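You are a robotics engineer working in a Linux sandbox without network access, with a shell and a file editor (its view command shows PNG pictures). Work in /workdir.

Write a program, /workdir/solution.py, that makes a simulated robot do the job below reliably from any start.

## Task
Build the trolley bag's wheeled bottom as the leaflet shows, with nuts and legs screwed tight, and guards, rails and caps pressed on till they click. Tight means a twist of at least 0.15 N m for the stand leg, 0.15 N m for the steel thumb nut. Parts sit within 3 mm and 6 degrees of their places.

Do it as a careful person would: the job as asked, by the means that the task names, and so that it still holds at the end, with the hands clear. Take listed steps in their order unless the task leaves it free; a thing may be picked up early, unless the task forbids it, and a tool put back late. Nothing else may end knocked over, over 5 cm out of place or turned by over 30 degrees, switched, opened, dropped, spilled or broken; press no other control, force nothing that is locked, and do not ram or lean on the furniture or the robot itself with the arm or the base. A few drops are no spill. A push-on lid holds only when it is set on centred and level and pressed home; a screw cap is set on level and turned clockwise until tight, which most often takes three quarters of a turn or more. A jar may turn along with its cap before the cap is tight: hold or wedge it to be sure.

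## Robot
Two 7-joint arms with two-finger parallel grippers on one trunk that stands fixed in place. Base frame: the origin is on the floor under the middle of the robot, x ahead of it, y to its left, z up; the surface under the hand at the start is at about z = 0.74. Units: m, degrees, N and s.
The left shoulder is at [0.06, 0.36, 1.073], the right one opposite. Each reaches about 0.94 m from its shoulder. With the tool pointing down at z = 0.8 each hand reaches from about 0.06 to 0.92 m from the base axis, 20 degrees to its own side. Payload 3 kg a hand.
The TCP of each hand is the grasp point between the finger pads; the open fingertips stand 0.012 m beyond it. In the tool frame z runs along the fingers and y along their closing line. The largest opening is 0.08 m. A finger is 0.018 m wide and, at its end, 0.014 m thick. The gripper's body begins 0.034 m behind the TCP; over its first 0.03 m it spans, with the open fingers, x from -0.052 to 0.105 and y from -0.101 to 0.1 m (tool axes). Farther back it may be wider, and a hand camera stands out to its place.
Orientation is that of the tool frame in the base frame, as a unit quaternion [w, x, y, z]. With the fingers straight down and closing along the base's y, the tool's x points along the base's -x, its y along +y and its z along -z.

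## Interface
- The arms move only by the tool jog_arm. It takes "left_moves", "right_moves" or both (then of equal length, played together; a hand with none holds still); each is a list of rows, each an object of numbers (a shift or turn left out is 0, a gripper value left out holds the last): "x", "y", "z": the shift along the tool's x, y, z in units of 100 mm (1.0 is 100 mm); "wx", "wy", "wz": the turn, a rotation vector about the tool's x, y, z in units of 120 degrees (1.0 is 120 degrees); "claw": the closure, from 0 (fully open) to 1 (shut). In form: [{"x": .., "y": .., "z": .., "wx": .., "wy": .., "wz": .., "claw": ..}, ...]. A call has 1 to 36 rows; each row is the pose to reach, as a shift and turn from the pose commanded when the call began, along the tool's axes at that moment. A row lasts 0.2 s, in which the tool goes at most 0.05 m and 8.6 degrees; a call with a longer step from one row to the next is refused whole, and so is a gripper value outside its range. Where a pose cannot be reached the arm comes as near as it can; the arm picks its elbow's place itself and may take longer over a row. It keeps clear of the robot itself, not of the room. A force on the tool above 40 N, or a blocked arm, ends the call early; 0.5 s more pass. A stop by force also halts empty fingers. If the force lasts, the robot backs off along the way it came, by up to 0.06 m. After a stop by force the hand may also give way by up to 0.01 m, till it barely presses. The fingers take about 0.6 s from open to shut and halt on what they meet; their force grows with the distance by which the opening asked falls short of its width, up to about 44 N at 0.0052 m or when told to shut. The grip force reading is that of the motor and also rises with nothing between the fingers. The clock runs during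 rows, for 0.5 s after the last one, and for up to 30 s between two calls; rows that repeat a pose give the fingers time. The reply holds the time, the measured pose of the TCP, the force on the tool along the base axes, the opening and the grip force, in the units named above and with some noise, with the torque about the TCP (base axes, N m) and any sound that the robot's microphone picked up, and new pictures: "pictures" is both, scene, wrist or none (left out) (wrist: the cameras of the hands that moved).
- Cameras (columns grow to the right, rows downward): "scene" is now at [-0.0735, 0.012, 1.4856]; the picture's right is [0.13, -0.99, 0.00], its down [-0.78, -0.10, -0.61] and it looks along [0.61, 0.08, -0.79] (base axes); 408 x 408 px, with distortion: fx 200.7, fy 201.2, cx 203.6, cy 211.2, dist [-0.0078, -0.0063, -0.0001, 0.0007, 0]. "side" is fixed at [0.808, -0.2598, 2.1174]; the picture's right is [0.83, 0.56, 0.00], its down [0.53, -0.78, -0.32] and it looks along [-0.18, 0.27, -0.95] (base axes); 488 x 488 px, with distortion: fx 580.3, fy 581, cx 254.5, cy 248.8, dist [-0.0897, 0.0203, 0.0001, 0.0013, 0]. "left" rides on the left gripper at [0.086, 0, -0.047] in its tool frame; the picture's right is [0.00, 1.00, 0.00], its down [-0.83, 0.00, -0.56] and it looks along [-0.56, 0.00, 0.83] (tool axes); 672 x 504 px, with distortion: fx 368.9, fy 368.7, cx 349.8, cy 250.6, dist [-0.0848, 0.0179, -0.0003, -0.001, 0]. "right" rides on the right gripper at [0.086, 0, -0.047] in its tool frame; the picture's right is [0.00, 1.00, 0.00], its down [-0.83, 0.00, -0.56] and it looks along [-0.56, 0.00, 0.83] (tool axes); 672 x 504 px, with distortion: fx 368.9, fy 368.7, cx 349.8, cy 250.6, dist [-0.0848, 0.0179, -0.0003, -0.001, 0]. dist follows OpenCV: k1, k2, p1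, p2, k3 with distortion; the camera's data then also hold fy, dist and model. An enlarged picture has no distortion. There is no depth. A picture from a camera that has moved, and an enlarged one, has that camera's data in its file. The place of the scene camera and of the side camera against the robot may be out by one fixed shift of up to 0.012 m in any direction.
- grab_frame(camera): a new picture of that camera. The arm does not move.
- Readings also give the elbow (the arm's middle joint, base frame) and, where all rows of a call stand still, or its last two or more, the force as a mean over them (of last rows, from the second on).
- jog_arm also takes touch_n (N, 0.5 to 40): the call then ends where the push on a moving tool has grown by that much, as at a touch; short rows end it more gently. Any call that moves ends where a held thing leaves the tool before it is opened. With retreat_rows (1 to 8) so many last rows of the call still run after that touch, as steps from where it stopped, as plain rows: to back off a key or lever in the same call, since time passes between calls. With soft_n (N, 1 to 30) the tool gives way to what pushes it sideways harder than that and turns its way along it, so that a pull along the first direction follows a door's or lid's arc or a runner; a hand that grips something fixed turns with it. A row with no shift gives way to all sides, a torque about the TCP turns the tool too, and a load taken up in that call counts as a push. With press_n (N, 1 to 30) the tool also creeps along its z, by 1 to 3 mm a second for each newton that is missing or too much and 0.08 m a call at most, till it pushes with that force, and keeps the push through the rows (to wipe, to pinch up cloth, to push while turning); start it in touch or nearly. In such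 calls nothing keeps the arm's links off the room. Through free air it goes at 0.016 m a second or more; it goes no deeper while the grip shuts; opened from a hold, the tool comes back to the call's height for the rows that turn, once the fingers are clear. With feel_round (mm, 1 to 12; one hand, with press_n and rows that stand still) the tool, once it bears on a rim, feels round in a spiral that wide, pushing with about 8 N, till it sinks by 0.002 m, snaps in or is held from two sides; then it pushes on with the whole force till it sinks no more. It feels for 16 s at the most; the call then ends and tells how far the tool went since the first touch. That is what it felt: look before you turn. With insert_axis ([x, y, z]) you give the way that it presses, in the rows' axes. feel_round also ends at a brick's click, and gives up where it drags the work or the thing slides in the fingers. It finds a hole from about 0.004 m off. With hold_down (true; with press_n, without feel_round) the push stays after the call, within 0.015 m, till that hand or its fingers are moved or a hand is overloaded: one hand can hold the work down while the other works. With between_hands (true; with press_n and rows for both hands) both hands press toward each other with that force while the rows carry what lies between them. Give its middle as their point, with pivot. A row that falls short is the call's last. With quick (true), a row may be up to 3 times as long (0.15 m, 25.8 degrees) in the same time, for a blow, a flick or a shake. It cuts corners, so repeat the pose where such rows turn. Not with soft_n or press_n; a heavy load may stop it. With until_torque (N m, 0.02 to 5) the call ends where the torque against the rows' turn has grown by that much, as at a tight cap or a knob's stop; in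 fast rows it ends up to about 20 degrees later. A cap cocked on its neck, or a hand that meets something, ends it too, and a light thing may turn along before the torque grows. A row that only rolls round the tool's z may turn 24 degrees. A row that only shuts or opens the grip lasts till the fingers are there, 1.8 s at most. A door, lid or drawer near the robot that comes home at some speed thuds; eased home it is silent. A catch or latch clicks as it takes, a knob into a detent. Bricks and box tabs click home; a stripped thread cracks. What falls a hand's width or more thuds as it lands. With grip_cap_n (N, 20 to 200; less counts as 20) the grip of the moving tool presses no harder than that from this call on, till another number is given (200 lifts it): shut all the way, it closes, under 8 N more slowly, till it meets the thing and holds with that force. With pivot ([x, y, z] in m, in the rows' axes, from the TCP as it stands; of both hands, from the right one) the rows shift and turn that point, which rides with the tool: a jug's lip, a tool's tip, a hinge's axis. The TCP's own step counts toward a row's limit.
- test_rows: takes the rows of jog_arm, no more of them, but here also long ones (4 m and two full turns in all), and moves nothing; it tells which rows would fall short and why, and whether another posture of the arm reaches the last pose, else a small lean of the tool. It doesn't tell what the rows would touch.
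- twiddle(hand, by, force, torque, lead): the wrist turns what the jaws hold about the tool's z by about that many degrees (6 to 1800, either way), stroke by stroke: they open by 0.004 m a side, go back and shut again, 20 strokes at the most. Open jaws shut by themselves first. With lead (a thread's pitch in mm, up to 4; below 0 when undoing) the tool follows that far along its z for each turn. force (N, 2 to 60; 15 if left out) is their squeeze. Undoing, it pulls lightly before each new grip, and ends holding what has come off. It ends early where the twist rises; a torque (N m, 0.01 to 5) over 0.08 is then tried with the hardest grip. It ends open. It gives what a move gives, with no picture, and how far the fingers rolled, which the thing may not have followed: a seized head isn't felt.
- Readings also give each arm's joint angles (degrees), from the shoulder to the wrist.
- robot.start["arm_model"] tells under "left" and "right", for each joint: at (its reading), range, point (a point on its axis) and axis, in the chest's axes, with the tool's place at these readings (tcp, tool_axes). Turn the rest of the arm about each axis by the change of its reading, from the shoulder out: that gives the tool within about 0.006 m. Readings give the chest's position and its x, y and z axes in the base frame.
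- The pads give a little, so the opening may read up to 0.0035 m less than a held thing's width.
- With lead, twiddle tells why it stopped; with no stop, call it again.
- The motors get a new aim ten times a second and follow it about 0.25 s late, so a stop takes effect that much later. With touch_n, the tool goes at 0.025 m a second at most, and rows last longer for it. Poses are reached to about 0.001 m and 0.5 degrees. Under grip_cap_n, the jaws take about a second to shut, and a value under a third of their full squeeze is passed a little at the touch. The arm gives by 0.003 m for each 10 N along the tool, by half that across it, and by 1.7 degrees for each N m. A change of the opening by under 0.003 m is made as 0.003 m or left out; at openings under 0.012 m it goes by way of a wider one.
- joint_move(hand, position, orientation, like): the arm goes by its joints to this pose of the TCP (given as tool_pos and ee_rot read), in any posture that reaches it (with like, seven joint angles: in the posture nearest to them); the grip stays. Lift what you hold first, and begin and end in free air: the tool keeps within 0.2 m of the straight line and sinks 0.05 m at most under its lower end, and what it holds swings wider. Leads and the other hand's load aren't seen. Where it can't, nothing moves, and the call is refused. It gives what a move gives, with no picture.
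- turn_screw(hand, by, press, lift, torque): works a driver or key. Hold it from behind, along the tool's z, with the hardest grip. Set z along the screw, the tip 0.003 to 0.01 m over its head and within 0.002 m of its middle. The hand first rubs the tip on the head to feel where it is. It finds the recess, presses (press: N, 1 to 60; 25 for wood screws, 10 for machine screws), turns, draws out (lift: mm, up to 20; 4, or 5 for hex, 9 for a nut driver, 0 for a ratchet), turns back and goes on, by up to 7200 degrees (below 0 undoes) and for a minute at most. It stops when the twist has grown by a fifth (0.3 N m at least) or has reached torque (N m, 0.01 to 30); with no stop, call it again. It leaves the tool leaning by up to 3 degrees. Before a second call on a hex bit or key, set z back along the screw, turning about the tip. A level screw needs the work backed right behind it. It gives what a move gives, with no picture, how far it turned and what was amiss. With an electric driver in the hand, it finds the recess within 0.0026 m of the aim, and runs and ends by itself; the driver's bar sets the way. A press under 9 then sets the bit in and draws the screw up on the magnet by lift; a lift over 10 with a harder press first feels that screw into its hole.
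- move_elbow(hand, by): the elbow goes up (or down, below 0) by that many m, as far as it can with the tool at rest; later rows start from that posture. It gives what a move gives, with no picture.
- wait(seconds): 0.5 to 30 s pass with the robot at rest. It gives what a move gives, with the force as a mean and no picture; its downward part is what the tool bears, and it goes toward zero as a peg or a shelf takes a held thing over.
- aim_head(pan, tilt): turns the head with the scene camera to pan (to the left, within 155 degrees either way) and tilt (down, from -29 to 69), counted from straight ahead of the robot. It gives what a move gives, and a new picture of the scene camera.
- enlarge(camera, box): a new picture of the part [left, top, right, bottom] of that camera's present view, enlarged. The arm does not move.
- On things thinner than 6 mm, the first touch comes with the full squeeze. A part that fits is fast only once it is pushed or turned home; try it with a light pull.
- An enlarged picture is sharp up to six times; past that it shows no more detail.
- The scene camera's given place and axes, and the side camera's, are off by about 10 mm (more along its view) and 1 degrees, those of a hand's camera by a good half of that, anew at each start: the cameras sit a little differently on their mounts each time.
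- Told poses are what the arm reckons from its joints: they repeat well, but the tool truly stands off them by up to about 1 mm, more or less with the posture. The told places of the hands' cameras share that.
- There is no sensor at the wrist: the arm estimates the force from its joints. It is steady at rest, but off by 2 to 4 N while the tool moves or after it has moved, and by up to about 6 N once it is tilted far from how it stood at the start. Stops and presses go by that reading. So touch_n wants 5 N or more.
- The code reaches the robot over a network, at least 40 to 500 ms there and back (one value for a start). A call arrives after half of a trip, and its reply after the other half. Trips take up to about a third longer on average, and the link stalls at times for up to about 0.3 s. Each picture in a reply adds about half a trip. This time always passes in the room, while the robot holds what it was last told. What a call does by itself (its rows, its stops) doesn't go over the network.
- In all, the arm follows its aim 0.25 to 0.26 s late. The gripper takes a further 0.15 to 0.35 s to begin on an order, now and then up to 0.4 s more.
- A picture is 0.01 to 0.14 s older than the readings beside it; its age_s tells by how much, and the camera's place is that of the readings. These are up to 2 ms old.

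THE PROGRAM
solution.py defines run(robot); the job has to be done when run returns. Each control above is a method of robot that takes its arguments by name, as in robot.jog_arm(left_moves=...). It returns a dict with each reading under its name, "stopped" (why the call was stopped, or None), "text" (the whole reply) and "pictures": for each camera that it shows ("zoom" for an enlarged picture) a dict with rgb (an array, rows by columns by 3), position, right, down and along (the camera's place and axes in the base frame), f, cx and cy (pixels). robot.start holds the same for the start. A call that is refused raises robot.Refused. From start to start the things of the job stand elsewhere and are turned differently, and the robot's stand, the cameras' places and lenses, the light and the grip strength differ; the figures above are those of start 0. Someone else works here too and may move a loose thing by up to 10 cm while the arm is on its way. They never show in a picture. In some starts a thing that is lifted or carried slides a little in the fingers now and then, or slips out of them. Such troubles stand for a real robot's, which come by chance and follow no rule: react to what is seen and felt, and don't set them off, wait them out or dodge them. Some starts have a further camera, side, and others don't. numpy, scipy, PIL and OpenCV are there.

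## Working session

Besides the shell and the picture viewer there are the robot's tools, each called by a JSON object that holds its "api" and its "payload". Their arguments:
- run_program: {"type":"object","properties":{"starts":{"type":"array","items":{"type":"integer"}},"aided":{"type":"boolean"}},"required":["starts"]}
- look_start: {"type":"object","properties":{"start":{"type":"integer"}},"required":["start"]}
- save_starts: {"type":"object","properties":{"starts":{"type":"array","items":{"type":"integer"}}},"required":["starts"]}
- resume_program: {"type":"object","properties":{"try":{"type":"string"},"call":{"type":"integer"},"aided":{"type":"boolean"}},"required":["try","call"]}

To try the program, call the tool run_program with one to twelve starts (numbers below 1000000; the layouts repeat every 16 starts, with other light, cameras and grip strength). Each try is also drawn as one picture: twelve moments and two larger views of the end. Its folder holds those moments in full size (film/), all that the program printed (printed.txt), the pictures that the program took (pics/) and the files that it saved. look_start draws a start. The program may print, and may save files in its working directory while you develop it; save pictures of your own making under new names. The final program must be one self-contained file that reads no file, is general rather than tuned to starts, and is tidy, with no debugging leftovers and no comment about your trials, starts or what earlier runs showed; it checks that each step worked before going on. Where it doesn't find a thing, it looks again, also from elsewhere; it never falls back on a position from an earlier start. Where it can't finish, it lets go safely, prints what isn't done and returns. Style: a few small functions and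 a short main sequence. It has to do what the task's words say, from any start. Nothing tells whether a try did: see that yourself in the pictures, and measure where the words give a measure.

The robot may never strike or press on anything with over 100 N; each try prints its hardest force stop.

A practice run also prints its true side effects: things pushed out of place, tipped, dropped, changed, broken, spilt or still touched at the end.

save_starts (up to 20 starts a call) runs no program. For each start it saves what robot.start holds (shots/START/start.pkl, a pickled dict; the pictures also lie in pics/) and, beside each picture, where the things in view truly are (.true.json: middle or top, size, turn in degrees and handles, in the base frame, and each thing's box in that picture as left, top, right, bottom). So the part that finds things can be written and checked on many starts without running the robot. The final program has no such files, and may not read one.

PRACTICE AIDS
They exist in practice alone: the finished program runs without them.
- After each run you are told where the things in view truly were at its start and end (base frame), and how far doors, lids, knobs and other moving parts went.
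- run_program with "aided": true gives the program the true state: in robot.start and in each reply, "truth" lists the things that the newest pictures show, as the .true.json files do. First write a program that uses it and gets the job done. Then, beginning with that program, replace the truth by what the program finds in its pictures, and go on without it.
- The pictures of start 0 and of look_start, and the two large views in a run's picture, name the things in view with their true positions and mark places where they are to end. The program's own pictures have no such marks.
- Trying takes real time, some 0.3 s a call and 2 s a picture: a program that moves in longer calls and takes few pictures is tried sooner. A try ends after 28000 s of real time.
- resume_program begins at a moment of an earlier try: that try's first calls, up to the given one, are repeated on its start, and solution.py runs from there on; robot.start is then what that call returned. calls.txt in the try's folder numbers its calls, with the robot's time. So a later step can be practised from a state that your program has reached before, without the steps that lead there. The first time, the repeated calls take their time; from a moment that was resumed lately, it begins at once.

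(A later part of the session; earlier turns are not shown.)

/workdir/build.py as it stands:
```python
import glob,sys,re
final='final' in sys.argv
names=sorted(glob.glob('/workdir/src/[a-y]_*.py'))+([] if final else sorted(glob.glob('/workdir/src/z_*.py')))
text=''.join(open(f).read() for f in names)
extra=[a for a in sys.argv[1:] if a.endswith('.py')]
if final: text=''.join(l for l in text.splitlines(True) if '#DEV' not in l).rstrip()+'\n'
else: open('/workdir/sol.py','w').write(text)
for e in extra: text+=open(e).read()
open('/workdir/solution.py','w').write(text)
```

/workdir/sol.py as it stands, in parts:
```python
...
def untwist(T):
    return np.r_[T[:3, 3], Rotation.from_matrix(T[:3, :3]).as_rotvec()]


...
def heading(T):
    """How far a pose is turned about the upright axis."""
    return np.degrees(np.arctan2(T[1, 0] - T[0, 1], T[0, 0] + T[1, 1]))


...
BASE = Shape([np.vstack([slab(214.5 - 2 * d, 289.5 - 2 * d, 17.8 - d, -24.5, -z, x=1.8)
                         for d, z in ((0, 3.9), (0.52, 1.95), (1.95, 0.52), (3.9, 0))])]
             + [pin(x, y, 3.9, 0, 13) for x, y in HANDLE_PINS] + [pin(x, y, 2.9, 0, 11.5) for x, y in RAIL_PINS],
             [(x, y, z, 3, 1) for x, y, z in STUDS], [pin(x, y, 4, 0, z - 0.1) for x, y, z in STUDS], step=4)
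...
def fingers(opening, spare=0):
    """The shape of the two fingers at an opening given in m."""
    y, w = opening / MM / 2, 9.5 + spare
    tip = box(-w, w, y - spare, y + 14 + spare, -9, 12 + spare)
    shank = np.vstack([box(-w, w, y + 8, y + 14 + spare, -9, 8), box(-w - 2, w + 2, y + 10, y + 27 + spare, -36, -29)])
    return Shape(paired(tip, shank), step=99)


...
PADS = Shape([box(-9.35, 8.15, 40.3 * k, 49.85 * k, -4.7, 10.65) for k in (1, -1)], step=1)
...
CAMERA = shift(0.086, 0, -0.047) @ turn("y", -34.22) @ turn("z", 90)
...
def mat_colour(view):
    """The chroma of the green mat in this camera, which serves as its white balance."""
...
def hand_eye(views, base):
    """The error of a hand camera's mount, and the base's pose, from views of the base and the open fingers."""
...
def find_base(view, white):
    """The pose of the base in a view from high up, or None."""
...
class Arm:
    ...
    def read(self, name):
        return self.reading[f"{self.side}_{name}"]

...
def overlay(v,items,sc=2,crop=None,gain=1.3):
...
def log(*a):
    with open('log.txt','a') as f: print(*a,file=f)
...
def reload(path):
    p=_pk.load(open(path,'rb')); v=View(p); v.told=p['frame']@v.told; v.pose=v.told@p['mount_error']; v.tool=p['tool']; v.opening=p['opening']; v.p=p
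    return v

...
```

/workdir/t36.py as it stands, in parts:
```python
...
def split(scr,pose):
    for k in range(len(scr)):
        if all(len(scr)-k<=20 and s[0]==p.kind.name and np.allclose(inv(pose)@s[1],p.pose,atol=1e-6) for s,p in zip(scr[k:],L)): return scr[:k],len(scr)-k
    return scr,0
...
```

```bash
cd /workdir && grep -n "def " src/c_vision.py | tr '\n' ';' | cut -c1-2500; echo; sed -n '/^def hand_eye/,/^class /p' src/c_vision.py | head -120; sed -n '/^def find_base/,/^def hand_eye/p' src/c_vision.py | head -70; grep -n "^cal" runs/046_*/log.txt; sed -n '/^class Bench/,/def heights/p' src/c_vision.py
```

```text
16:def cells(points):;22:def disc(radius):;26:def grown(mask, by):;31:def blur(image, sigma):;35:def octant(normals):;40:def camera_pose(picture):;49:    def __init__(self, picture, screens=()):;59:    def eye(self):;62:    def behind(self, things):;68:    def unscreened(self):;73:    def pixels(self, points):;82:    def project(self, points):;85:    def inside(self, uv):;88:    def outline(self, shape, T):;99:    def edges(self, uv, normal, reach):;114:    def agreement(self, shape, T, ends=False):;125:    def slopes(self):;131:    def edge_maps(self):;135:    def unexplained_edges(self, cell):;148:    def slide(self, shape, T, reach, across=(0, 0, 1)):;159:    def colour_map(self, white, z):;174:def mat_colour(view):;185:def adjust(sights, spread, reaches):;199:        def misses(x):;213:def fit(shape, T, views, spread, reaches=(5, 4, 3, 2, 2), axes=None):;217:    def moved(x):;224:def support(view, shape, T):;231:def best_fit(shape, starts, view, spread, reaches=WIDE, axes=None):;239:def levelled(T):;244:def hand_eye(views, base):;250:    def misses(x):;261:    def sights(d):;270:def merit(shape, T, views, likely=1):;275:def glimpse(part, view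):;280:def resting(shape, roll, yaw, x, y, z):;286:def shadow(shape, T, eye, z, border):;297:def guesses(kind, blob, eye, z, ground):;325:def blobs(mask, least):;331:def standing_out(light, surface):;339:def hull(mask):;344:def stamp(shape, T, eye, z):;351:def find_base(view, white):;363:def tidied(kind, T):;370:def identify(blob, kinds, view, ground):;384:def detect(view, mask, unseen, unsure, kinds, ground):;397:def facings(kind):;404:def hunches(kind, point, view, reach):;427:def search(kind, point, views, reach):;439:def sunk(shape, T, other, S, depth=3 * MM):;444:def raise_relief(heights, shape, T):;458:    def __init__(self, base):;465:    def built(self):;469:    def things(self, without=None):;472:    def lying(self, kind):;475:    def lost(self, kind):;479:    def missing(self, kind):;482:    def put_base(self, base):;485:    def follow_base(self, view):;499:    def gap(self, seat, view):;511:    def likeliest(self, kind, poses, views):;513:        def worth(T):;522:    def enter(self, part):;524:        def clashes(p):;530:    def footprint(self, shape, T):;533:    def boards(self):;536:    def on_mat(self):;539:    def clutter(self):;546:    def ground(self):;551:    def heights(self, without=None):;560:    def colours(self, view, white):;568:    def covered(self, view, but=None):;573:    def near(self, 

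def hand_eye(views, base):
    """The error of a hand camera's mount, and the base's pose, from views of the base and the open fingers."""
    marks = np.array([(*p, 0) for p in LEG_STUDS + CRADLE_STUDS]) * MM
    x, seen, base = np.zeros(12), [], levelled(base)
    spread = np.array([0.006] * 3 + [0.01] * 3 + [0.02] * 3 + [1e-5, 1e-5, 0.05])

    def misses(x):
        rows = [(apply(v.told @ twist(x[:6]) @ T, marks) - apply(base @ twist(x[6:]), marks)) / norm(T[:3, 3]) / 0.002
                for v, T in seen]
        return np.r_[np.ravel(rows), x / spread]

    for view in views:
        view.pose = view.told @ twist(x[:6])
        T = fit(BASE, view.slide(BASE, base @ twist(x[6:]), 30), [view], (10, 10, 10, 0.7, 0.7, 2), WIDE)
        seen.append((view, inv(view.pose) @ T))
        x = least_squares(misses, x, x_scale=spread, loss="soft_l1").x

    def sights(d):
        error = twist(x[:6] + d[:6])
        return ([(v, BASE, inv(v.told @ error) @ base @ twist(x[6:] + d[6:])) for v in views]
                + [(v.unscreened(), PADS, inv(CAMERA @ error)) for v in views])

    x = x + adjust(sights, spread, (6, 4, 3, 2, 2))
    return twist(x[:6]), base @ twist(x[6:])


def merit(shape, T, views, likely=1):
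    """How much outline, in pixels, speaks for a pose."""
    return sum((likely * share - 0.3) * length for share, length in (v.agreement(shape, T) for v in views))


def glimpse(part, view):
    """A part's merit in a single view, in which a long part that looks rolled over seldom is so."""
    return merit(part.shape, part.pose, [view], 1 if part.kind.round or tilt(part.kind, part.pose) < 40 else 0.8)


def resting(shape, roll, yaw, x, y, z):
    """The pose of a shape, rolled about its length and turned, that rests on height z with its middle at x, y."""
    T = turn("z", yaw) @ turn("x", roll)
    return shift(*(x, y) - apply(T, shape.middle)[:2], z - apply(T, shape.corners)[:, 2].min()) @ T


def shadow(shape, T, eye, z, border):
    """A shape's silhouette on the plane at height z, as a small mask and the grid cell of its corner."""
    solids = [apply(T, s) - eye for s in shape.solids]
    spots = [(eye[:2] + s[:, :2] * (z - eye[2]) / s[:, 2:] - ORIGIN) / CELL for s in solids]
    corner = np.vstack(spots).min(0).astype(int) - border
    mask = np.zeros(np.vstack(spots).max(0).astype(int) - corner + border + 2, np.uint8)
    for s in spots:
        cv2.fillConvexPoly(mask, cv2.convexHull(np.rint((s - corner)[:, ::-1] * 8).astype(np.int32)), 1, 8, 3)
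    return mask, corner


def guesses(kind, blob, eye, z, ground):
    """Resting poses of a kind, as (score, pose), whose silhouette covers some of a blob and little else.

    The blob is a map with 1 inside, 0 outside and 0.5 where that cannot be told.
    """
    cell = np.argwhere(blob == 1)
    spot = cell.mean(0) * CELL + ORIGIN
    border = max(3, round(0.1 * np.ptp(kind.shape.corners[:, 1]) / CELL))
    found = []
    for roll in kind.rests:
        tries = []
        for yaw in range(0, 360 if roll % 180 else 1 if kind.round else 180, 10):
            T = resting(kind.shape, roll, yaw, *spot, ground[cells(spot)])
            mask, corner = shadow(kind.shape, T, eye, z, border + 1)
            if mask.sum() > 2.5 * len(cell):
                continue
            rim = cv2.dilate(mask, disc(border * CELL)) - mask
            low = (cell.min(0) - np.array(mask.shape) // 2).clip(0)
            high = np.maximum(cell.max(0) + np.array(mask.shape) // 2, low + mask.shape)
            window = np.pad(blob, ((0, 300), (0, 300)))[low[0]:high[0], low[1]:high[1]].astype(np.float32)
            score = cv2.matchTemplate(window, np.float32(mask / mask.sum() - rim / rim.sum()), cv2.TM_CCORR)
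            step = (low + np.unravel_index(score.argmax(), score.shape) - corner) * CELL
            at = spot + step * (eye[2] - apply(T, kind.shape.middle)[2]) / (eye[2] - z)
            tries.append((score.max(), resting(kind.shape, roll, yaw, *at, ground[cells(at)])))
        found += sorted(tries, key=lambda t: -t[0])[:4 if roll % 180 else 2]
    return found


def blobs(mask, least):
    n, labels, stats, _ = cv2.connectedComponentsWithStats(
        cv2.morphologyEx(mask.astype(np.uint8), cv2.MORPH_OPEN, np.ones((2, 2)), anchor=(0, 0)))
    return [labels == k for k in range(1, n) if stats[k, 4] * CELL ** 2 > least]


def standing_out(light, surface):
    """The cells of a plain surface that are much brighter or darker than it is round about."""
    if not surface.any():
        return surface
    level = np.uint8(40 * np.where(surface, light, np.median(light[surface])))
    return surface & (cv2.absdiff(level, cv2.medianBlur(level, 61)) > 8)


def hull(mask):
    points = cv2.findNonZero(mask.astype(np.uint8))
    return mask if points is None else cv2.fillConvexPoly(mask.astype(np.uint8), cv2.convexHull(points), 1) > 0


def stamp(shape, T, eye, z):
    """A shape's silhouette on the plane at height z, as a map of the whole table."""
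    mask, corner = shadow(shape, T, eye, z, 0)
    move = np.float32([[1, 0, corner[1]], [0, 1, corner[0]]])
    return cv2.warpAffine(mask, move, GRID.shape[1::-1], flags=cv2.INTER_NEAREST)


def find_base(view, white):
    """The pose of the base in a view from high up, or None."""
    z = TABLE + BASE_HEIGHT
    mask = grown(grown(view.colour_map(white, z)[0] > list(COLOURS).index("board"), -15 * MM), 15 * MM)
    floor = np.full(mask.shape, z + BASE.corners[:, 2].min())
    poses = [T @ turn("z", flip) for blob in blobs(mask, 0.03) for score, T in guesses(SHELL, blob, view.eye, z, floor)
             if score > 0.6 for flip in (0, 180)]
    poses = [fit(BASE, T, [view], (20, 20, 10, 0.5, 0.5, 8), WIDE) for T in poses]
    best = max(poses, key=lambda T: merit(BASE, T, [view]), default=None)
    return best if poses and view.agreement(BASE, best)[0] > 0.35 else None


def tidied(kind, T):
def find_base(view, white):
    """The pose of the base in a view from high up, or None."""
    z = TABLE + BASE_HEIGHT
    mask = grown(grown(view.colour_map(white, z)[0] > list(COLOURS).index("board"), -15 * MM), 15 * MM)
    floor = np.full(mask.shape, z + BASE.corners[:, 2].min())
    poses = [T @ turn("z", flip) for blob in blobs(mask, 0.03) for score, T in guesses(SHELL, blob, view.eye, z, floor)
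             if score > 0.6 for flip in (0, 180)]
    poses = [fit(BASE, T, [view], (20, 20, 10, 0.5, 0.5, 8), WIDE) for T in poses]
    best = max(poses, key=lambda T: merit(BASE, T, [view]), default=None)
    return best if poses and view.agreement(BASE, best)[0] > 0.35 else None


def tidied(kind, T):
    """The same pose, with a round part turned about its axis so that its x axis lies level."""
    if kind.round and abs(T[2, 2]) < 0.9999:
        return T @ turn("z", np.degrees(np.arctan2(-T[2, 0], T[2, 1])))
    return T


def identify(blob, kinds, view, ground):
    """The part that explains a blob best, or None."""
    tries = [(score, kind, T) for kind in kinds for score, T in guesses(kind, blob, view.eye, LEVEL, ground)]
    least = max([0.45] + [t[0] - 0.2 for t in tries])
    ranked = []
    for score, kind, T in (t for t in tries if t[0] > least):
        leans = [twist((0, 0, 0, *p)) for p in ring(0.4, 0, n=5)] if kind.round and T[2, 2] > 0.9 else []
        for lean in [np.eye(4)] + leans:
            S = fit(kind.shape, about(apply(T, kind.shape.middle), lean) @ T, [view], (4, 4, 2, 8, 8, 8))
            part = Part(kind, S, view.agreement(kind.shape, S)[0])
            ranked.append((glimpse(part, view) * score, part))
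    return max(ranked, key=lambda r: r[0])[1] if ranked else None


def detect(view, mask, unseen, unsure, kinds, ground):
    """The parts of these kinds that show whole in a view, given a mask of their colour on the table."""
    parts, todo = [], blobs(mask, 130 * MM ** 2)
    while todo:
        blob = todo.pop()
        part = identify(np.where(blob, 1, 0.5 * (unseen | unsure)), kinds, view, ground)
        if part and part.trust > 0.35:
            spot = grown(stamp(part.shape, part.pose, view.eye, LEVEL), 2 * CELL)
            parts += [part] if unseen[spot].mean() < 0.08 else []
            todo += blobs(blob & ~spot, 200 * MM ** 2) if spot[blob].mean() > 0.1 else []
    return parts


def facings(kind):
    """Turns, some 20 degrees apart, that show a kind from all its sides."""
    for polar in range(0, 181, 15 if kind.round else 20):
        n = 1 if kind.round else int(9 * np.sin(np.radians(polar))) + 1
        yield from (turn("x", polar) @ turn("z", k * 180 / n) for k in range(n))


def hunches(kind, point, view, reach):
    """Rough poses, turned in any way and within reach of a point, ranked by the unexplained edges along them."""
    shape, sight, found = kind.shape, point - view.eye, []
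    scale = view.focal[0] / (sight @ view.pose[:3, 2])
    cell = max(2, round(norm(np.ptp(shape.corners, axis=0)) * scale / 50))
    n = round(reach * scale / cell)
    windows = sliding_window_view(np.pad(view.unexplained_edges(cell), ((0,), (n,), (n,))), (2 * n + 1,) * 2, (1, 2))
    likely = np.exp(-0.5 * np.add.outer(*[np.linspace(-1, 1, 2 * n + 1) ** 2] * 2))
    for side in facings(kind):
        i = shape.visible(shape.middle + norm(sight) * side[2, :3])
        i = i[np.linspace(0, len(i) - 1, 100).astype(int)]
        for spin in range(0, 360, 10):
            T = shift(*point) @ toward((0, 0, -1), sight) @ turn("z", spin) @ side @ shift(*-shape.middle)
            uv = view.project(apply(T, shape.points[i]))
            normal = (view.project(apply(T, shape.points[i] + shape.spans[i])) - uv)[:, ::-1] * (-1, 1)
            u, v = np.rint(uv / cell).astype(int).clip(0, np.array(windows.shape[2:0:-1]) - 1).T
            length = np.float32(norm(normal, axis=1))
runs/046_start132/log.txt:13:cal right [ 0.0015  0.0038 -0.0068 -0.0095  0.0013  0.0044] [ 0.6275 -0.0816  0.7672] [0.85, 0.87, 0.85, 0.83]
runs/046_start132/log.txt:30:cal left [-0.0084  0.0015 -0.0029  0.0001 -0.0019  0.0121] [ 0.629  -0.0794  0.7688] [0.91, 0.89, 0.88, 0.83]
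runs/046_start134/log.txt:12:cal right [ 0.0001 -0.0078  0.0118 -0.0026 -0.0029 -0.0006] [0.728  0.1171 0.7624] [0.73, 0.83, 0.79, 0.73]
runs/046_start134/log.txt:29:cal left [ 0.0006 -0.0017 -0.0155 -0.0058  0.0068  0.0113] [0.7302 0.1207 0.767 ] [0.85, 0.87, 0.84, 0.39]
runs/046_start150/log.txt:12:cal right [ 0.0046 -0.0029  0.0038  0.0031  0.0025  0.0029] [0.7282 0.1181 0.7634] [0.64, 0.76, 0.79, 0.67]
runs/046_start150/log.txt:29:cal left [-0.0005  0.0019 -0.0035 -0.0029  0.0047 -0.0019] [0.7288 0.1205 0.7685] [0.88, 0.9, 0.88, 0.74]
runs/046_start90/log.txt:13:cal right [ 0.0025  0.0048  0.0023  0.0074  0.001  -0.0027] [0.5272 0.0212 0.7669] [0.88, 0.87, 0.87, 0.84]
runs/046_start90/log.txt:30:cal left [-0.0025  0.0019 -0.0028 -0.0022  0.0025 -0.0053] [0.5286 0.0198 0.7687] [0.86, 0.91, 0.9, 0.85]
class Bench:
    """What is known of the table: the base, the boards, the loose parts and those that are mounted."""

    def __init__(self, base):
        self.put_base(base)
        self.home = self.base
        self.loose, self.mounted = [], []
        self.let_go = {kind: [] for kind in KINDS.values()}  # the places where parts have left a hand
        self.mat, self.board = np.zeros((2, *GRID.shape[:2]), bool)

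    def built(self):
        """The base and the mounted parts as (shape, pose); the latter keep their own poses in the base's axes."""
        return [(BASE, self.base)] + [(p.shape, self.base @ p.pose) for p in self.mounted]

    def things(self, without=None):
        return self.built() + [(p.shape, p.pose) for p in self.loose if p is not without]

    def lying(self, kind):
        return [p for p in self.loose if p.kind is kind]

    def lost(self, kind):
        """Whether a part of this kind is neither mounted nor clearly seen."""
        return sum(p.trust > SURE for p in self.lying(kind)) < self.missing(kind)

    def missing(self, kind):
        return sum(p.kind is kind for p in leaflet()) - sum(p.kind is kind for p in self.mounted)

    def put_base(self, base):
        self.base = shift(z=TABLE + BASE_HEIGHT - base[2, 3]) @ levelled(base)

    def follow_base(self, view):
        """Measures the loose base again, with all that is on it; False where the view does not bear it out."""
        shape, spread = joined([(s, inv(self.base) @ T) for s, T in self.built()]), (2, 2, 0.5, 0.1, 0.1, 1)
        base, share = best_fit(shape, [self.base], view, spread)
        hidden = view.agreement(shape, base)[1] < 100
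        if share < (0.53 if self.mounted else 0.65) and not hidden:
            turned = [about(view.tool[:3, 3], turn("z", a)) @ self.base for a in (0, 2, 4, -2, *range(-4, -20, -3))]
            base, share = best_fit(shape, [base] + [view.slide(shape, T, 40) for T in turned], view, spread, WIDE[3:])
        log("base", (untwist(inv(self.base) @ base) * (1e3, 1e3, 1e3, 57, 57, 57)).round(1), np.round(view.agreement(shape, base), 2))  #DEV
        record("base", SHELL, self.base, [view.behind(self.built()[1:])])  #DEV
        if share > 0.4:
            self.put_base(base)
        return share > 0.4 or hidden

    def gap(self, seat, view):
        """How many mm above its seat a view shows a part to stand; None where it does not stand there."""
        lifts = [shift(z=z * MM) for z in np.linspace(0, seat.kind.lead, 4)]
        self.follow_base(view.behind([(seat.shape, lift @ self.base @ seat.pose) for lift in lifts[::3]]))
        place, view = self.base @ seat.pose, view.behind(self.built())
        pose, share = best_fit(seat.shape, lifts @ place, view, (0.3, 0.3, 2, 0.5, 0.5, 0.5), WIDE[2:])
        off = (pose - place)[:3, 3] / MM
        record("check", seat.kind, pose, [view])  #DEV
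        log("gap", seat.kind.name, off.round(1), (untwist(inv(place) @ pose)[3:] * 57).round(1), np.round(view.agreement(seat.shape, pose), 2))  #DEV
        upright = norm(untwist(inv(place) @ pose)[3:]) < np.radians(5)
        return off[2] if share > 0.45 and norm(off[:2]) < 2.5 and upright and off[2] > -2.5 else None

    def likeliest(self, kind, poses, views):
        """The part at the pose that the views bear out best, trusted as far as the weakest of those that show it."""
        def worth(T):
            possible = not any(sunk(shape, T, *thing) for thing in [(DESK, np.eye(4)), *self.built()])
            return possible, sum((support(v, shape, T) - 0.3) * np.sqrt(v.agreement(shape, T)[1]) for v in views)

        shape = kind.shape
        pose = max(poses, key=worth)
        shows = [v for v in views if v.agreement(shape, pose)[1] > 0.3 * v.unscreened().agreement(shape, pose)[1]]
        return Part(kind, pose, min(support(view, shape, pose) for view in shows) if len(shows) > 1 else 0)

    def enter(self, part):
        """Lists a part that has been measured, in place of whatever was thought to lie there."""
        def clashes(p):
            pair = (p.shape, p.pose), (part.shape, part.pose)
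            return norm(p.middle - part.middle) < 6 * MM or any(sunk(*a, *b, 1.5 * MM) for a, b in (pair, pair[::-1]))

        self.loose = [p for p in self.loose if not clashes(p)] + [part]

    def footprint(self, shape, T):
        return stamp(shape, T, T[:3, 3] + (0, 0, 99), TABLE)

    def boards(self):
        return [hull(blob) for blob in blobs(grown(grown(self.board & self.on_mat(), -3 * MM), 3 * MM), 0.02)]

    def on_mat(self):
        return hull(grown(self.mat, -4 * MM))

    def clutter(self):
        """Where something other than the kit, such as the leaflet, stands on the mat."""
        free = np.any([self.mat, *self.boards(), grown(self.footprint(BASE, self.base), 15 * MM)], 0)
        other = grown(grown(~free & self.on_mat(), 6 * MM), -6 * MM)
        large = grown(grown(other, -45 * MM), 62 * MM) & grown(grown(other, -10 * MM), 14 * MM)
        return np.any([np.zeros_like(large), *map(hull, blobs(large, 0))], 0)

    def ground(self):
        """The height of what a loose part would lie on, cell by cell."""
        table = TABLE + BOARD_HEIGHT * np.any(self.boards(), 0)
        return np.where(self.footprint(BASE, self.base), self.base[2, 3], table)

    def heights(self, without=None):
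```

```bash
cd /workdir && sed -n '/^class View/,/^def find_base/p' src/c_vision.py | head -260; head -36 runs/046_start134/log.txt | cut -c1-170
```

```text
class View:
    """A picture with its camera's pose, and the things (shape, pose) known to stand in front of others."""

    def __init__(self, picture, screens=()):
        self.pose = self.told = camera_pose(picture)
        self.focal = np.array([picture["f"], picture["fy"]])
        self.centre, self.distortion = np.array([picture["cx"], picture["cy"]]), picture["dist"]
        self.screens = list(screens)
        self.rgb = picture["rgb"]
        self.image = blur(np.sqrt(self.rgb + 10.0), 0.8)
        self.grain = 2 * np.median(norm(self.image[:, 2:] - self.image[:, :-2], axis=2)) + 0.1

    @property
    def eye(self):
        return self.pose[:3, 3]

    def behind(self, things):
        """The same view with more things in front."""
        view = copy(self)
        view.screens = self.screens + things
        return view

    def unscreened(self):
        view = copy(self)
        view.screens = []
        return view

    def pixels(self, points):
        """Where points given in the camera's axes appear."""
        x, y = (points[:, :2] / points[:, 2:].clip(MM)).clip(-1.3, 1.3).T
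        k1, k2, p1, p2, _ = self.distortion
        r = x * x + y * y
        g = 1 + k1 * r + k2 * r * r
        bent = np.c_[x * g + 2 * p1 * x * y + p2 * (r + 2 * x * x), y * g + 2 * p2 * x * y + p1 * (r + 2 * y * y)]
        return bent * self.focal + self.centre

    def project(self, points):
        return self.pixels(apply(inv(self.pose), points))

    def inside(self, uv):
        return ((uv > 2) & (uv < np.array(self.rgb.shape[1::-1]) - 3)).all(-1)

    def outline(self, shape, T):
        """The edge points of a thing that show: in its own axes, as pixels, their normals and lengths."""
        i = shape.visible(apply(inv(T), self.eye))
        for other, S in self.screens:
            i = i[~other.hides(apply(inv(S) @ T, shape.points[i]), apply(inv(S), self.eye), 1.2 * MM)]
        uv = self.project(apply(T, shape.points[i]))
        along = 10 * (self.project(apply(T, shape.points[i] + shape.spans[i] / 10)) - uv)
        length = norm(along, axis=1) + 1e-9
        keep = self.inside(uv)
        return shape.points[i][keep], uv[keep], (along[:, ::-1] * (-1, 1) / length[:, None])[keep], length[keep]

    def edges(self, uv, normal, reach):
        """How far along each normal the nearest strong edge lies, and its clearness from 0 to 1."""
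        if not len(uv):
            return np.zeros(0), np.zeros(0)
        k = np.arange(-reach - 1, reach + 1.01, 0.5)
        at, beside = uv[:, None] + k[:, None] * normal[:, None], normal[:, None, ::-1] * (1, -1)
        taps = [np.float32(at + t * beside) for t in (-2.6, 0, 2.6)]
        line = sum(cv2.remap(self.image, tap, None, cv2.INTER_CUBIC, borderMode=cv2.BORDER_REPLICATE) for tap in taps)
        g = norm(line[:, 2:] - line[:, :-2], axis=2) / 3
        peak = (g[:, 1:-1] >= g[:, 2:]) & (g[:, 1:-1] > g[:, :-2])
        j = np.argmax(peak * np.sqrt(g[:, 1:-1]) * np.exp(-(k[2:-2] / reach) ** 2), 1) + 1
        a, b, c = (g[np.arange(len(uv)), j + d] for d in (-1, 0, 1))
        offset = k[j + 1] + (0.25 * (a - c) / np.minimum(a - 2 * b + c, -1e-6)).clip(-0.5, 0.5)
        return offset, peak.any(1) * b * b / (b * b + (0.5 * self.grain + 0.06) ** 2)

    def agreement(self, shape, T, ends=False):
        """The share of a thing's outline that the picture bears out, and that outline's length in pixels.

        With ends, only the edges count that run across most others, as a long thing's ends do.
        """
        _, uv, normal, length = self.outline(shape, T)
        if ends:
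            length = length * (normal @ np.linalg.eigh(normal.T * length @ normal)[1][:, 0]) ** 4
        offset, clear = self.edges(uv, normal, 2)
        return length @ (clear * np.exp(-offset ** 2 / 1.5)) / (length.sum() + (1 if ends else 10)), length.sum()

    def slopes(self):
        """The square of the picture's slope at each pixel, in each of eight directions."""
        gx, gy = (cv2.Sobel(self.image, -1, *d, scale=1 / 8) for d in ((1, 0), (0, 1)))
        return np.float32([np.sum((gx * x + gy * y) ** 2, 2) for x, y, _ in ring(1, 0, n=16)[:8]])

    @cached_property
    def edge_maps(self):
        """How clear an edge each pixel shows, by direction."""
        return np.array([blur(g / (g + 4 * self.grain ** 2), 1) for g in self.slopes()])

    def unexplained_edges(self, cell):
        """Coarser edge maps, in cells of so many pixels, that leave out the edges of the known things."""
        slopes = self.slopes()
        top = slopes.max(0) + 1e-9
        clear = top / (top + self.grain ** 2)
        for shape, T in self.screens:
            _, uv, normal, length = self.unscreened().outline(shape, T)
            half = normal[:, ::-1] * (1, -1) * length[:, None] / 2
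            cv2.polylines(clear, np.rint(np.stack([uv - half, uv + half], 1)).astype(np.int32), False, 0, 5)
        spread = np.ones((2 * cell + 1,) * 2)
        maps = [blur(cv2.dilate(clear * (g / top) ** 3, spread), 0.7 * cell)[::cell, ::cell] for g in slopes]
        return maps - 0.5 * np.mean(maps, 0)

    def slide(self, shape, T, reach, across=(0, 0, 1)):
        """The pose shifted in a plane, by up to reach pixels, to where its outline fits best."""
        _, uv, normal, length = self.outline(shape, T)
        maps, votes = np.pad(self.edge_maps, ((0,), (reach,), (reach,))), np.zeros((2 * reach + 1,) * 2)
        for (u, v), k, w in zip(np.rint(uv).astype(int), octant(normal), length):
            votes += w * maps[k, v:v + len(votes), u:u + len(votes)]
        step = (np.array(np.unravel_index(votes.argmax(), votes.shape))[::-1] - reach) * votes.any()
        sight = apply(T, shape.middle) - self.eye
        moved = sight + self.pose[:3, :2] @ (step / self.focal) * (sight @ self.pose[:3, 2])
        return shift(*moved * (sight @ across) / (moved @ across) - sight) @ T

    def colour_map(self, white, z):
        """The colour's index (-1 where unseen) and the brightness of each cell of the plane at height z."""
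        logs = np.log(blur(self.rgb, 0.9) + 6)
        chroma = logs[..., [0, 2]] - logs[..., 1:2] - white
        index = np.argmin([norm(chroma - c, axis=2) for c in COLOURS.values()], 0).astype(np.float32)
        for shape, T in self.screens:
            for solid in shape.solids:
                polygon = cv2.convexHull(self.project(apply(T, solid)).astype(np.int32))
                cv2.fillConvexPoly(index, polygon, -1)
                cv2.polylines(index, [polygon], True, -1, 7)
        at = self.project(np.c_[GRID.reshape(-1, 2), np.full(GRID.size // 2, z)]).reshape(GRID.shape).astype(np.float32)
        return (cv2.remap(index, at, None, cv2.INTER_NEAREST, borderValue=-1),
                cv2.remap(logs.mean(2), at, None, cv2.INTER_LINEAR))


def mat_colour(view):
    """The chroma of the green mat in this camera, which serves as its white balance."""
    logs = np.log(blur(view.rgb, 1.5) + 6).reshape(-1, 3)
    chroma = logs[:, [0, 2]] - logs[:, 1:2]
    centre = np.array([-0.38, -0.12])
    for radius in (0.25, 0.15, 0.1):
        near = norm(chroma - centre, axis=1) < radius
        centre = np.median(chroma[near], 0) if near.any() else centre
    return centre


def adjust(sights, spread, reaches):
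    """Fits numbers x, each within about its spread, till shapes lie on the pictures' edges.

    sights(x) lists triples of a view, a shape and that shape's pose in the camera's axes.
    """
    spread = np.asarray(spread, float)
    x = np.zeros(len(spread))
    for reach in reaches:
        found = []
        for view, shape, T in sights(x):
            points, uv, normal, length = view.outline(shape, view.pose @ T)
            offset, clear = view.edges(uv, normal, reach)
            found.append((points, uv + offset[:, None] * normal, normal, clear * np.minimum(length, 5) / 5))

        def misses(x):
            return np.concatenate([np.sum((view.pixels(apply(T, points)) - edge) * normal, 1)
                                   for (view, _, T), (points, edge, normal, _) in zip(sights(x), found)])

        miss = misses(x)
        slope = np.stack([(misses(x + 1e-3 * d) - miss) * 1e3 for d in np.diag(spread)], 1)
        step = np.zeros(len(x))
        for scale in (reach, reach / 2, reach / 4):
            weight = np.concatenate([f[3] for f in found]) / (1 + ((miss + slope @ step) / scale) ** 2) / scale ** 2
            step = -np.linalg.solve(slope.T * weight @ slope + np.eye(len(x)), slope.T * weight @ miss + x / spread)
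        x = x + step * spread
    return x


def fit(shape, T, views, spread, reaches=(5, 4, 3, 2, 2), axes=None):
    """The pose near T that matches the views best; spread: mm along, then degrees about, the axes."""
    axes = shift(*apply(T, shape.middle)) if axes is None else axes

    def moved(x):
        return axes @ twist(x) @ inv(axes) @ T

    spread = np.r_[np.array(spread[:3]) * MM, np.radians(spread[3:])] + 1e-6
    return moved(adjust(lambda x: [(v, shape, inv(v.pose) @ moved(x)) for v in views], spread, reaches))


def support(view, shape, T):
    """A view's agreement with a pose, allowing for the millimetre by which the camera's told place may be off."""
    T = fit(shape, T, [view], (1, 1, 1, 0, 0, 0), (3, 2))
    ends, length = view.agreement(shape, T, ends=True)
    return min(view.agreement(shape, T)[0], ends + 0.1 if length > 20 else 1)


def best_fit(shape, starts, view, spread, reaches=WIDE, axes=None):
    """The best of the fits from several starts, and its agreement; the first start is favoured."""
    poses = [fit(shape, T, [view], spread, reaches, axes) for T in starts]
    shares = np.array([view.agreement(shape, T)[0] for T in poses])
    k = np.argmax(shares + 0.06 * (np.arange(len(poses)) == 0))
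    return poses[k], shares[k]


def levelled(T):
    """The nearest pose whose z axis is upright."""
    return shift(*T[:3, 3]) @ turn("z", heading(T))


def hand_eye(views, base):
    """The error of a hand camera's mount, and the base's pose, from views of the base and the open fingers."""
    marks = np.array([(*p, 0) for p in LEG_STUDS + CRADLE_STUDS]) * MM
    x, seen, base = np.zeros(12), [], levelled(base)
    spread = np.array([0.006] * 3 + [0.01] * 3 + [0.02] * 3 + [1e-5, 1e-5, 0.05])

    def misses(x):
        rows = [(apply(v.told @ twist(x[:6]) @ T, marks) - apply(base @ twist(x[6:]), marks)) / norm(T[:3, 3]) / 0.002
                for v, T in seen]
        return np.r_[np.ravel(rows), x / spread]

    for view in views:
        view.pose = view.told @ twist(x[:6])
        T = fit(BASE, view.slide(BASE, base @ twist(x[6:]), 30), [view], (10, 10, 10, 0.7, 0.7, 2), WIDE)
        seen.append((view, inv(view.pose) @ T))
        x = least_squares(misses, x, x_scale=spread, loss="soft_l1").x

    def sights(d):
        error = twist(x[:6] + d[:6])
        return ([(v, BASE, inv(v.told @ error) @ base @ twist(x[6:] + d[6:])) for v in views]
                + [(v.unscreened(), PADS, inv(CAMERA @ error)) for v in views])

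    x = x + adjust(sights, spread, (6, 4, 3, 2, 2))
    return twist(x[:6]), base @ twist(x[6:])


def merit(shape, T, views, likely=1):
    """How much outline, in pixels, speaks for a pose."""
    return sum((likely * share - 0.3) * length for share, length in (v.agreement(shape, T) for v in views))


def glimpse(part, view):
    """A part's merit in a single view, in which a long part that looks rolled over seldom is so."""
    return merit(part.shape, part.pose, [view], 1 if part.kind.round or tilt(part.kind, part.pose) < 40 else 0.8)


def resting(shape, roll, yaw, x, y, z):
    """The pose of a shape, rolled about its length and turned, that rests on height z with its middle at x, y."""
    T = turn("z", yaw) @ turn("x", roll)
    return shift(*(x, y) - apply(T, shape.middle)[:2], z - apply(T, shape.corners)[:, 2].min()) @ T


def shadow(shape, T, eye, z, border):
    """A shape's silhouette on the plane at height z, as a small mask and the grid cell of its corner."""
    solids = [apply(T, s) - eye for s in shape.solids]
    spots = [(eye[:2] + s[:, :2] * (z - eye[2]) / s[:, 2:] - ORIGIN) / CELL for s in solids]
    corner = np.vstack(spots).min(0).astype(int) - border
    mask = np.zeros(np.vstack(spots).max(0).astype(int) - corner + border + 2, np.uint8)
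    for s in spots:
        cv2.fillConvexPoly(mask, cv2.convexHull(np.rint((s - corner)[:, ::-1] * 8).astype(np.int32)), 1, 8, 3)
    return mask, corner


def guesses(kind, blob, eye, z, ground):
    """Resting poses of a kind, as (score, pose), whose silhouette covers some of a blob and little else.

    The blob is a map with 1 inside, 0 outside and 0.5 where that cannot be told.
    """
    cell = np.argwhere(blob == 1)
    spot = cell.mean(0) * CELL + ORIGIN
    border = max(3, round(0.1 * np.ptp(kind.shape.corners[:, 1]) / CELL))
    found = []
   . 2.8 l 7  [360.8 560.2 999.6] [19.6  0.  -0.2] [0.5, 0.0, -1.3] 0.05 0.08 J -18 -28 -16 158 -9 50 -7 E 1.39
   . 5.2 r 8  [ 492.8  -60.  1205.1] [34.9  7.9 -0. ] [-0.4, 0.0, 0.0] 0.0 0.08 J 30 -1 5 99 0 90 0 E 1.39
   picture 1 cal
   . 9.0 r 10  [678.1  70.9 982.6] [34.9 -0.   0.1] [-0.5, 0.2, 0.7] 0.23 0.08 J 32 44 5 66 -4 70 2 E 1.25
   picture 2 cal
   . 11.7 r 8  [706.5  50.3 985.1] [74.9 -0.1  0.1] [0.6, 1.3, -1.3] 0.2 0.08 J 26 48 11 60 -9 73 -39 E 1.23
   picture 3 cal
   . 16.3 r 18  [692.5 121.1 880.6] [-35.1 -15.2  -0.4] [-0.1, -1.3, -0.5] 0.22 0.08 J 48 59 -14 57 -4 61 78 E 1.17
   picture 4 cal
   . 19.6 r 11  [665.2  62.7 918.7] [ 35.2 -15.2   0.1] [-0.8, 0.4, -0.8] 0.08 0.08 J 30 36 5 94 -5 35 3 E 1.28
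   picture 5 cal
cal right [ 0.0001 -0.0078  0.0118 -0.0026 -0.0029 -0.0006] [0.728  0.1171 0.7624] [0.73, 0.83, 0.79, 0.73]
   . 22.6 r 4  [699.4  20.1 992.2] [ 30.4 -14.9  -0.1] [0.4, 0.2, 0.1] 0.02 0.08 J 27 32 4 90 -4 43 2 E 1.3
   picture 6 survey
   . 25.9 r 8  [ 740.5 -201.3 1021.8] [13.6 -0.   0.2] [-0.9, 0.1, -1.8] 0.0 0.08 J 14 30 -1 85 1 66 -1 E 1.31
   picture 7 survey
   . 28.6 r 6  [ 669.5 -169.7 1030.9] [16.9 25.  -0.4] [2.8, -0.3, -0.1] -0.06 0.08 J 17 37 0 69 0 99 1 E 1.28
   picture 8 survey
   . 32.3 r 13  [ 359.8 -559.8  998. ] [-20.1  -0.2   0.4] [0.5, 0.8, 0.5] 0.03 0.08 J -11 -29 -23 158 -14 50 -3 E 1.39
   . 36.8 l 15  [708.6 139.5 994.3] [-18.6  13.1  -0.1] [1.4, 0.8, -0.7] -0.09 0.08 J 13 38 9 73 -5 83 3 E 1.27
   picture 9 cal
   . 40.5 l 13  [708.5  91.2 990.3] [-89.1  25.    0. ] [0.3, 0.7, -2.0] -0.04 0.08 J 19 40 14 71 -30 85 -51 E 1.26
   picture 10 cal
   . 45.8 l 21  [720.7 153.5 889.2] [51.   9.5 -0. ] [0.3, -0.4, 0.2] 0.07 0.08 J 16 38 -1 88 11 57 60 E 1.27
   . 46.7 l 1  [719.9 151.9 889.2] [51.  10.1  0.2] [0.4, 0.2, 0.0] -0.02 0.08 J 16 39 0 88 11 58 60 E 1.27
   picture 11 cal
   . 50.5 l 14  [644.4 158.7 922.9] [-19.  -15.2  -0.1] [0.1, 0.3, -1.3] -0.1 0.08 J 11 18 8 124 -5 24 4 E 1.35
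   picture 12 cal
cal left [ 0.0006 -0.0017 -0.0155 -0.0058  0.0068  0.0113] [0.7302 0.1207 0.767 ] [0.85, 0.87, 0.84, 0.39]
   . 54.0 l 6  [ 750.9  159.5 1022.6] [-16.    0.1  -0.1] [0.3, 0.5, -0.8] 0.02 0.08 J 11 33 7 78 -4 69 2 E 1.29
   picture 13 survey
   . 57.2 l 8  [ 736.6  410.7 1023.1] [ 4.6 -0.1  0.2] [-1.0, 1.4, -0.7] 0.02 0.08 J -3 25 -1 91 0 64 0 E 1.32
   picture 14 survey
   . 60.0 l 6  [ 670.4  421.1 1031.3] [ 6.2 24.9 -0.2] [0.1, -0.6, -0.6] -0.05 0.08 J -5 30 -2 79 1 96 0 E 1.3
   picture 15 survey
[('cradle', 0.72, 1), ('cradle', 0.7, 1), ('nut', 0.84, 14), ('nut', 0.82, 13), ('nut', 0.78, 2), ('nut', 0.6, 20), ('kick plate', 0.67, 1), ('rail', 0.94, 2), ('rail', 0
```

```bash
cd /workdir && python3 build.py >/dev/null && cp final_045.py solution.py && cat > t85.py <<'E'
from sol import *
import sol,sys,glob,re
sol.log=lambda *a:None
def cases(pattern):
    for d in sorted(glob.glob(f'runs/{pattern}')):
        try: L=open(d+'/log.txt').read().split('\n')
        except OSError: continue
        ns=[];first=None
        for l in L[:80]:
            if re.match(r'   picture \d+ cal',l): ns.append(int(l.split()[1]))
            if l.startswith('cal '):
                yield d[5:],l.split()[1],ns[-4:],l,first; ns=[]
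def load(run,n):
    v=reload(f'runs/{run}/p{n:03d}.pkl'); v.pose=v.told; v.screens=[(fingers(v.opening,4),v.told@inv(CAMERA))]; return v
def start(run,side,memo={}):
    if side=='right':
        v=load(run,1); return find_base(v,mat_colour(v))
    return _pk_load(run)
def _pk_load(run):
    import pickle; return pickle.load(open(f'runs/{run}/state_0.pkl','rb'))['base']
if __name__=='__main__':
    ims=[]
    for run in('046_start134','046_start150'):
        vs=[load(run,n) for n in(2,3,4,5)]; b=start(run,'right'); print(b[:3,3],heading(b))
        e,b=hand_eye(vs,b); print(untwist(e).round(4),b[:3,3].round(4))
        for v in vs: v.pose=v.told@e
        ims+=[overlay(v,[(BASE,b),(PADS,v.told@inv(CAMERA))],sc=1) for v in vs[:3]]
    cv2.imwrite('v/a.png',np.vstack([np.hstack(ims[:3]),np.hstack(ims[3:])]))
E
python3 t85.py; nproc; grep -h "^cal right" runs/0[3-4]*/log.txt | sed -E 's/.*\] \[ *([0-9.]+) +(-?[0-9.]+) +([0-9.]+) *\] \[/\1 \2 \3 [/' | sort -k3 -n | awk 'NR<=6 || NR%12==0'
```

```text
[0.74045235 0.12156623 0.76298121] 0.149115169360723
[ 0.0001 -0.0078  0.0118 -0.0026 -0.0029 -0.0006] [0.728  0.1171 0.7624]
[0.74470755 0.11659875 0.75729878] 0.3347639328792108
[ 0.0046 -0.0029  0.0038  0.0031  0.0025  0.0029] [0.7282 0.1181 0.7634]
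2
0.728 0.1171 0.7624 [0.73, 0.83, 0.79, 0.73]
0.7282 0.1181 0.7634 [0.64, 0.76, 0.79, 0.67]
0.4788 0.0694 0.766 [0.9, 0.9, 0.88, 0.76]
0.5754 0.1198 0.7662 [0.88, 0.9, 0.88, 0.78]
0.6275 -0.0823 0.7664 [0.87, 0.88, 0.81, 0.76]
0.6285 0.1206 0.7664 [0.91, 0.91, 0.84, 0.84]
0.5267 -0.0804 0.7668 [0.89, 0.87, 0.89, 0.75]
0.6284 0.0704 0.7669 [0.88, 0.9, 0.85, 0.85]
0.6286 0.0707 0.7671 [0.79, 0.88, 0.9, 0.87]
0.5794 0.1199 0.7673 [0.85, 0.88, 0.85, 0.8]
0.6286 -0.0286 0.7677 [0.85, 0.87, 0.86, 0.75]
```

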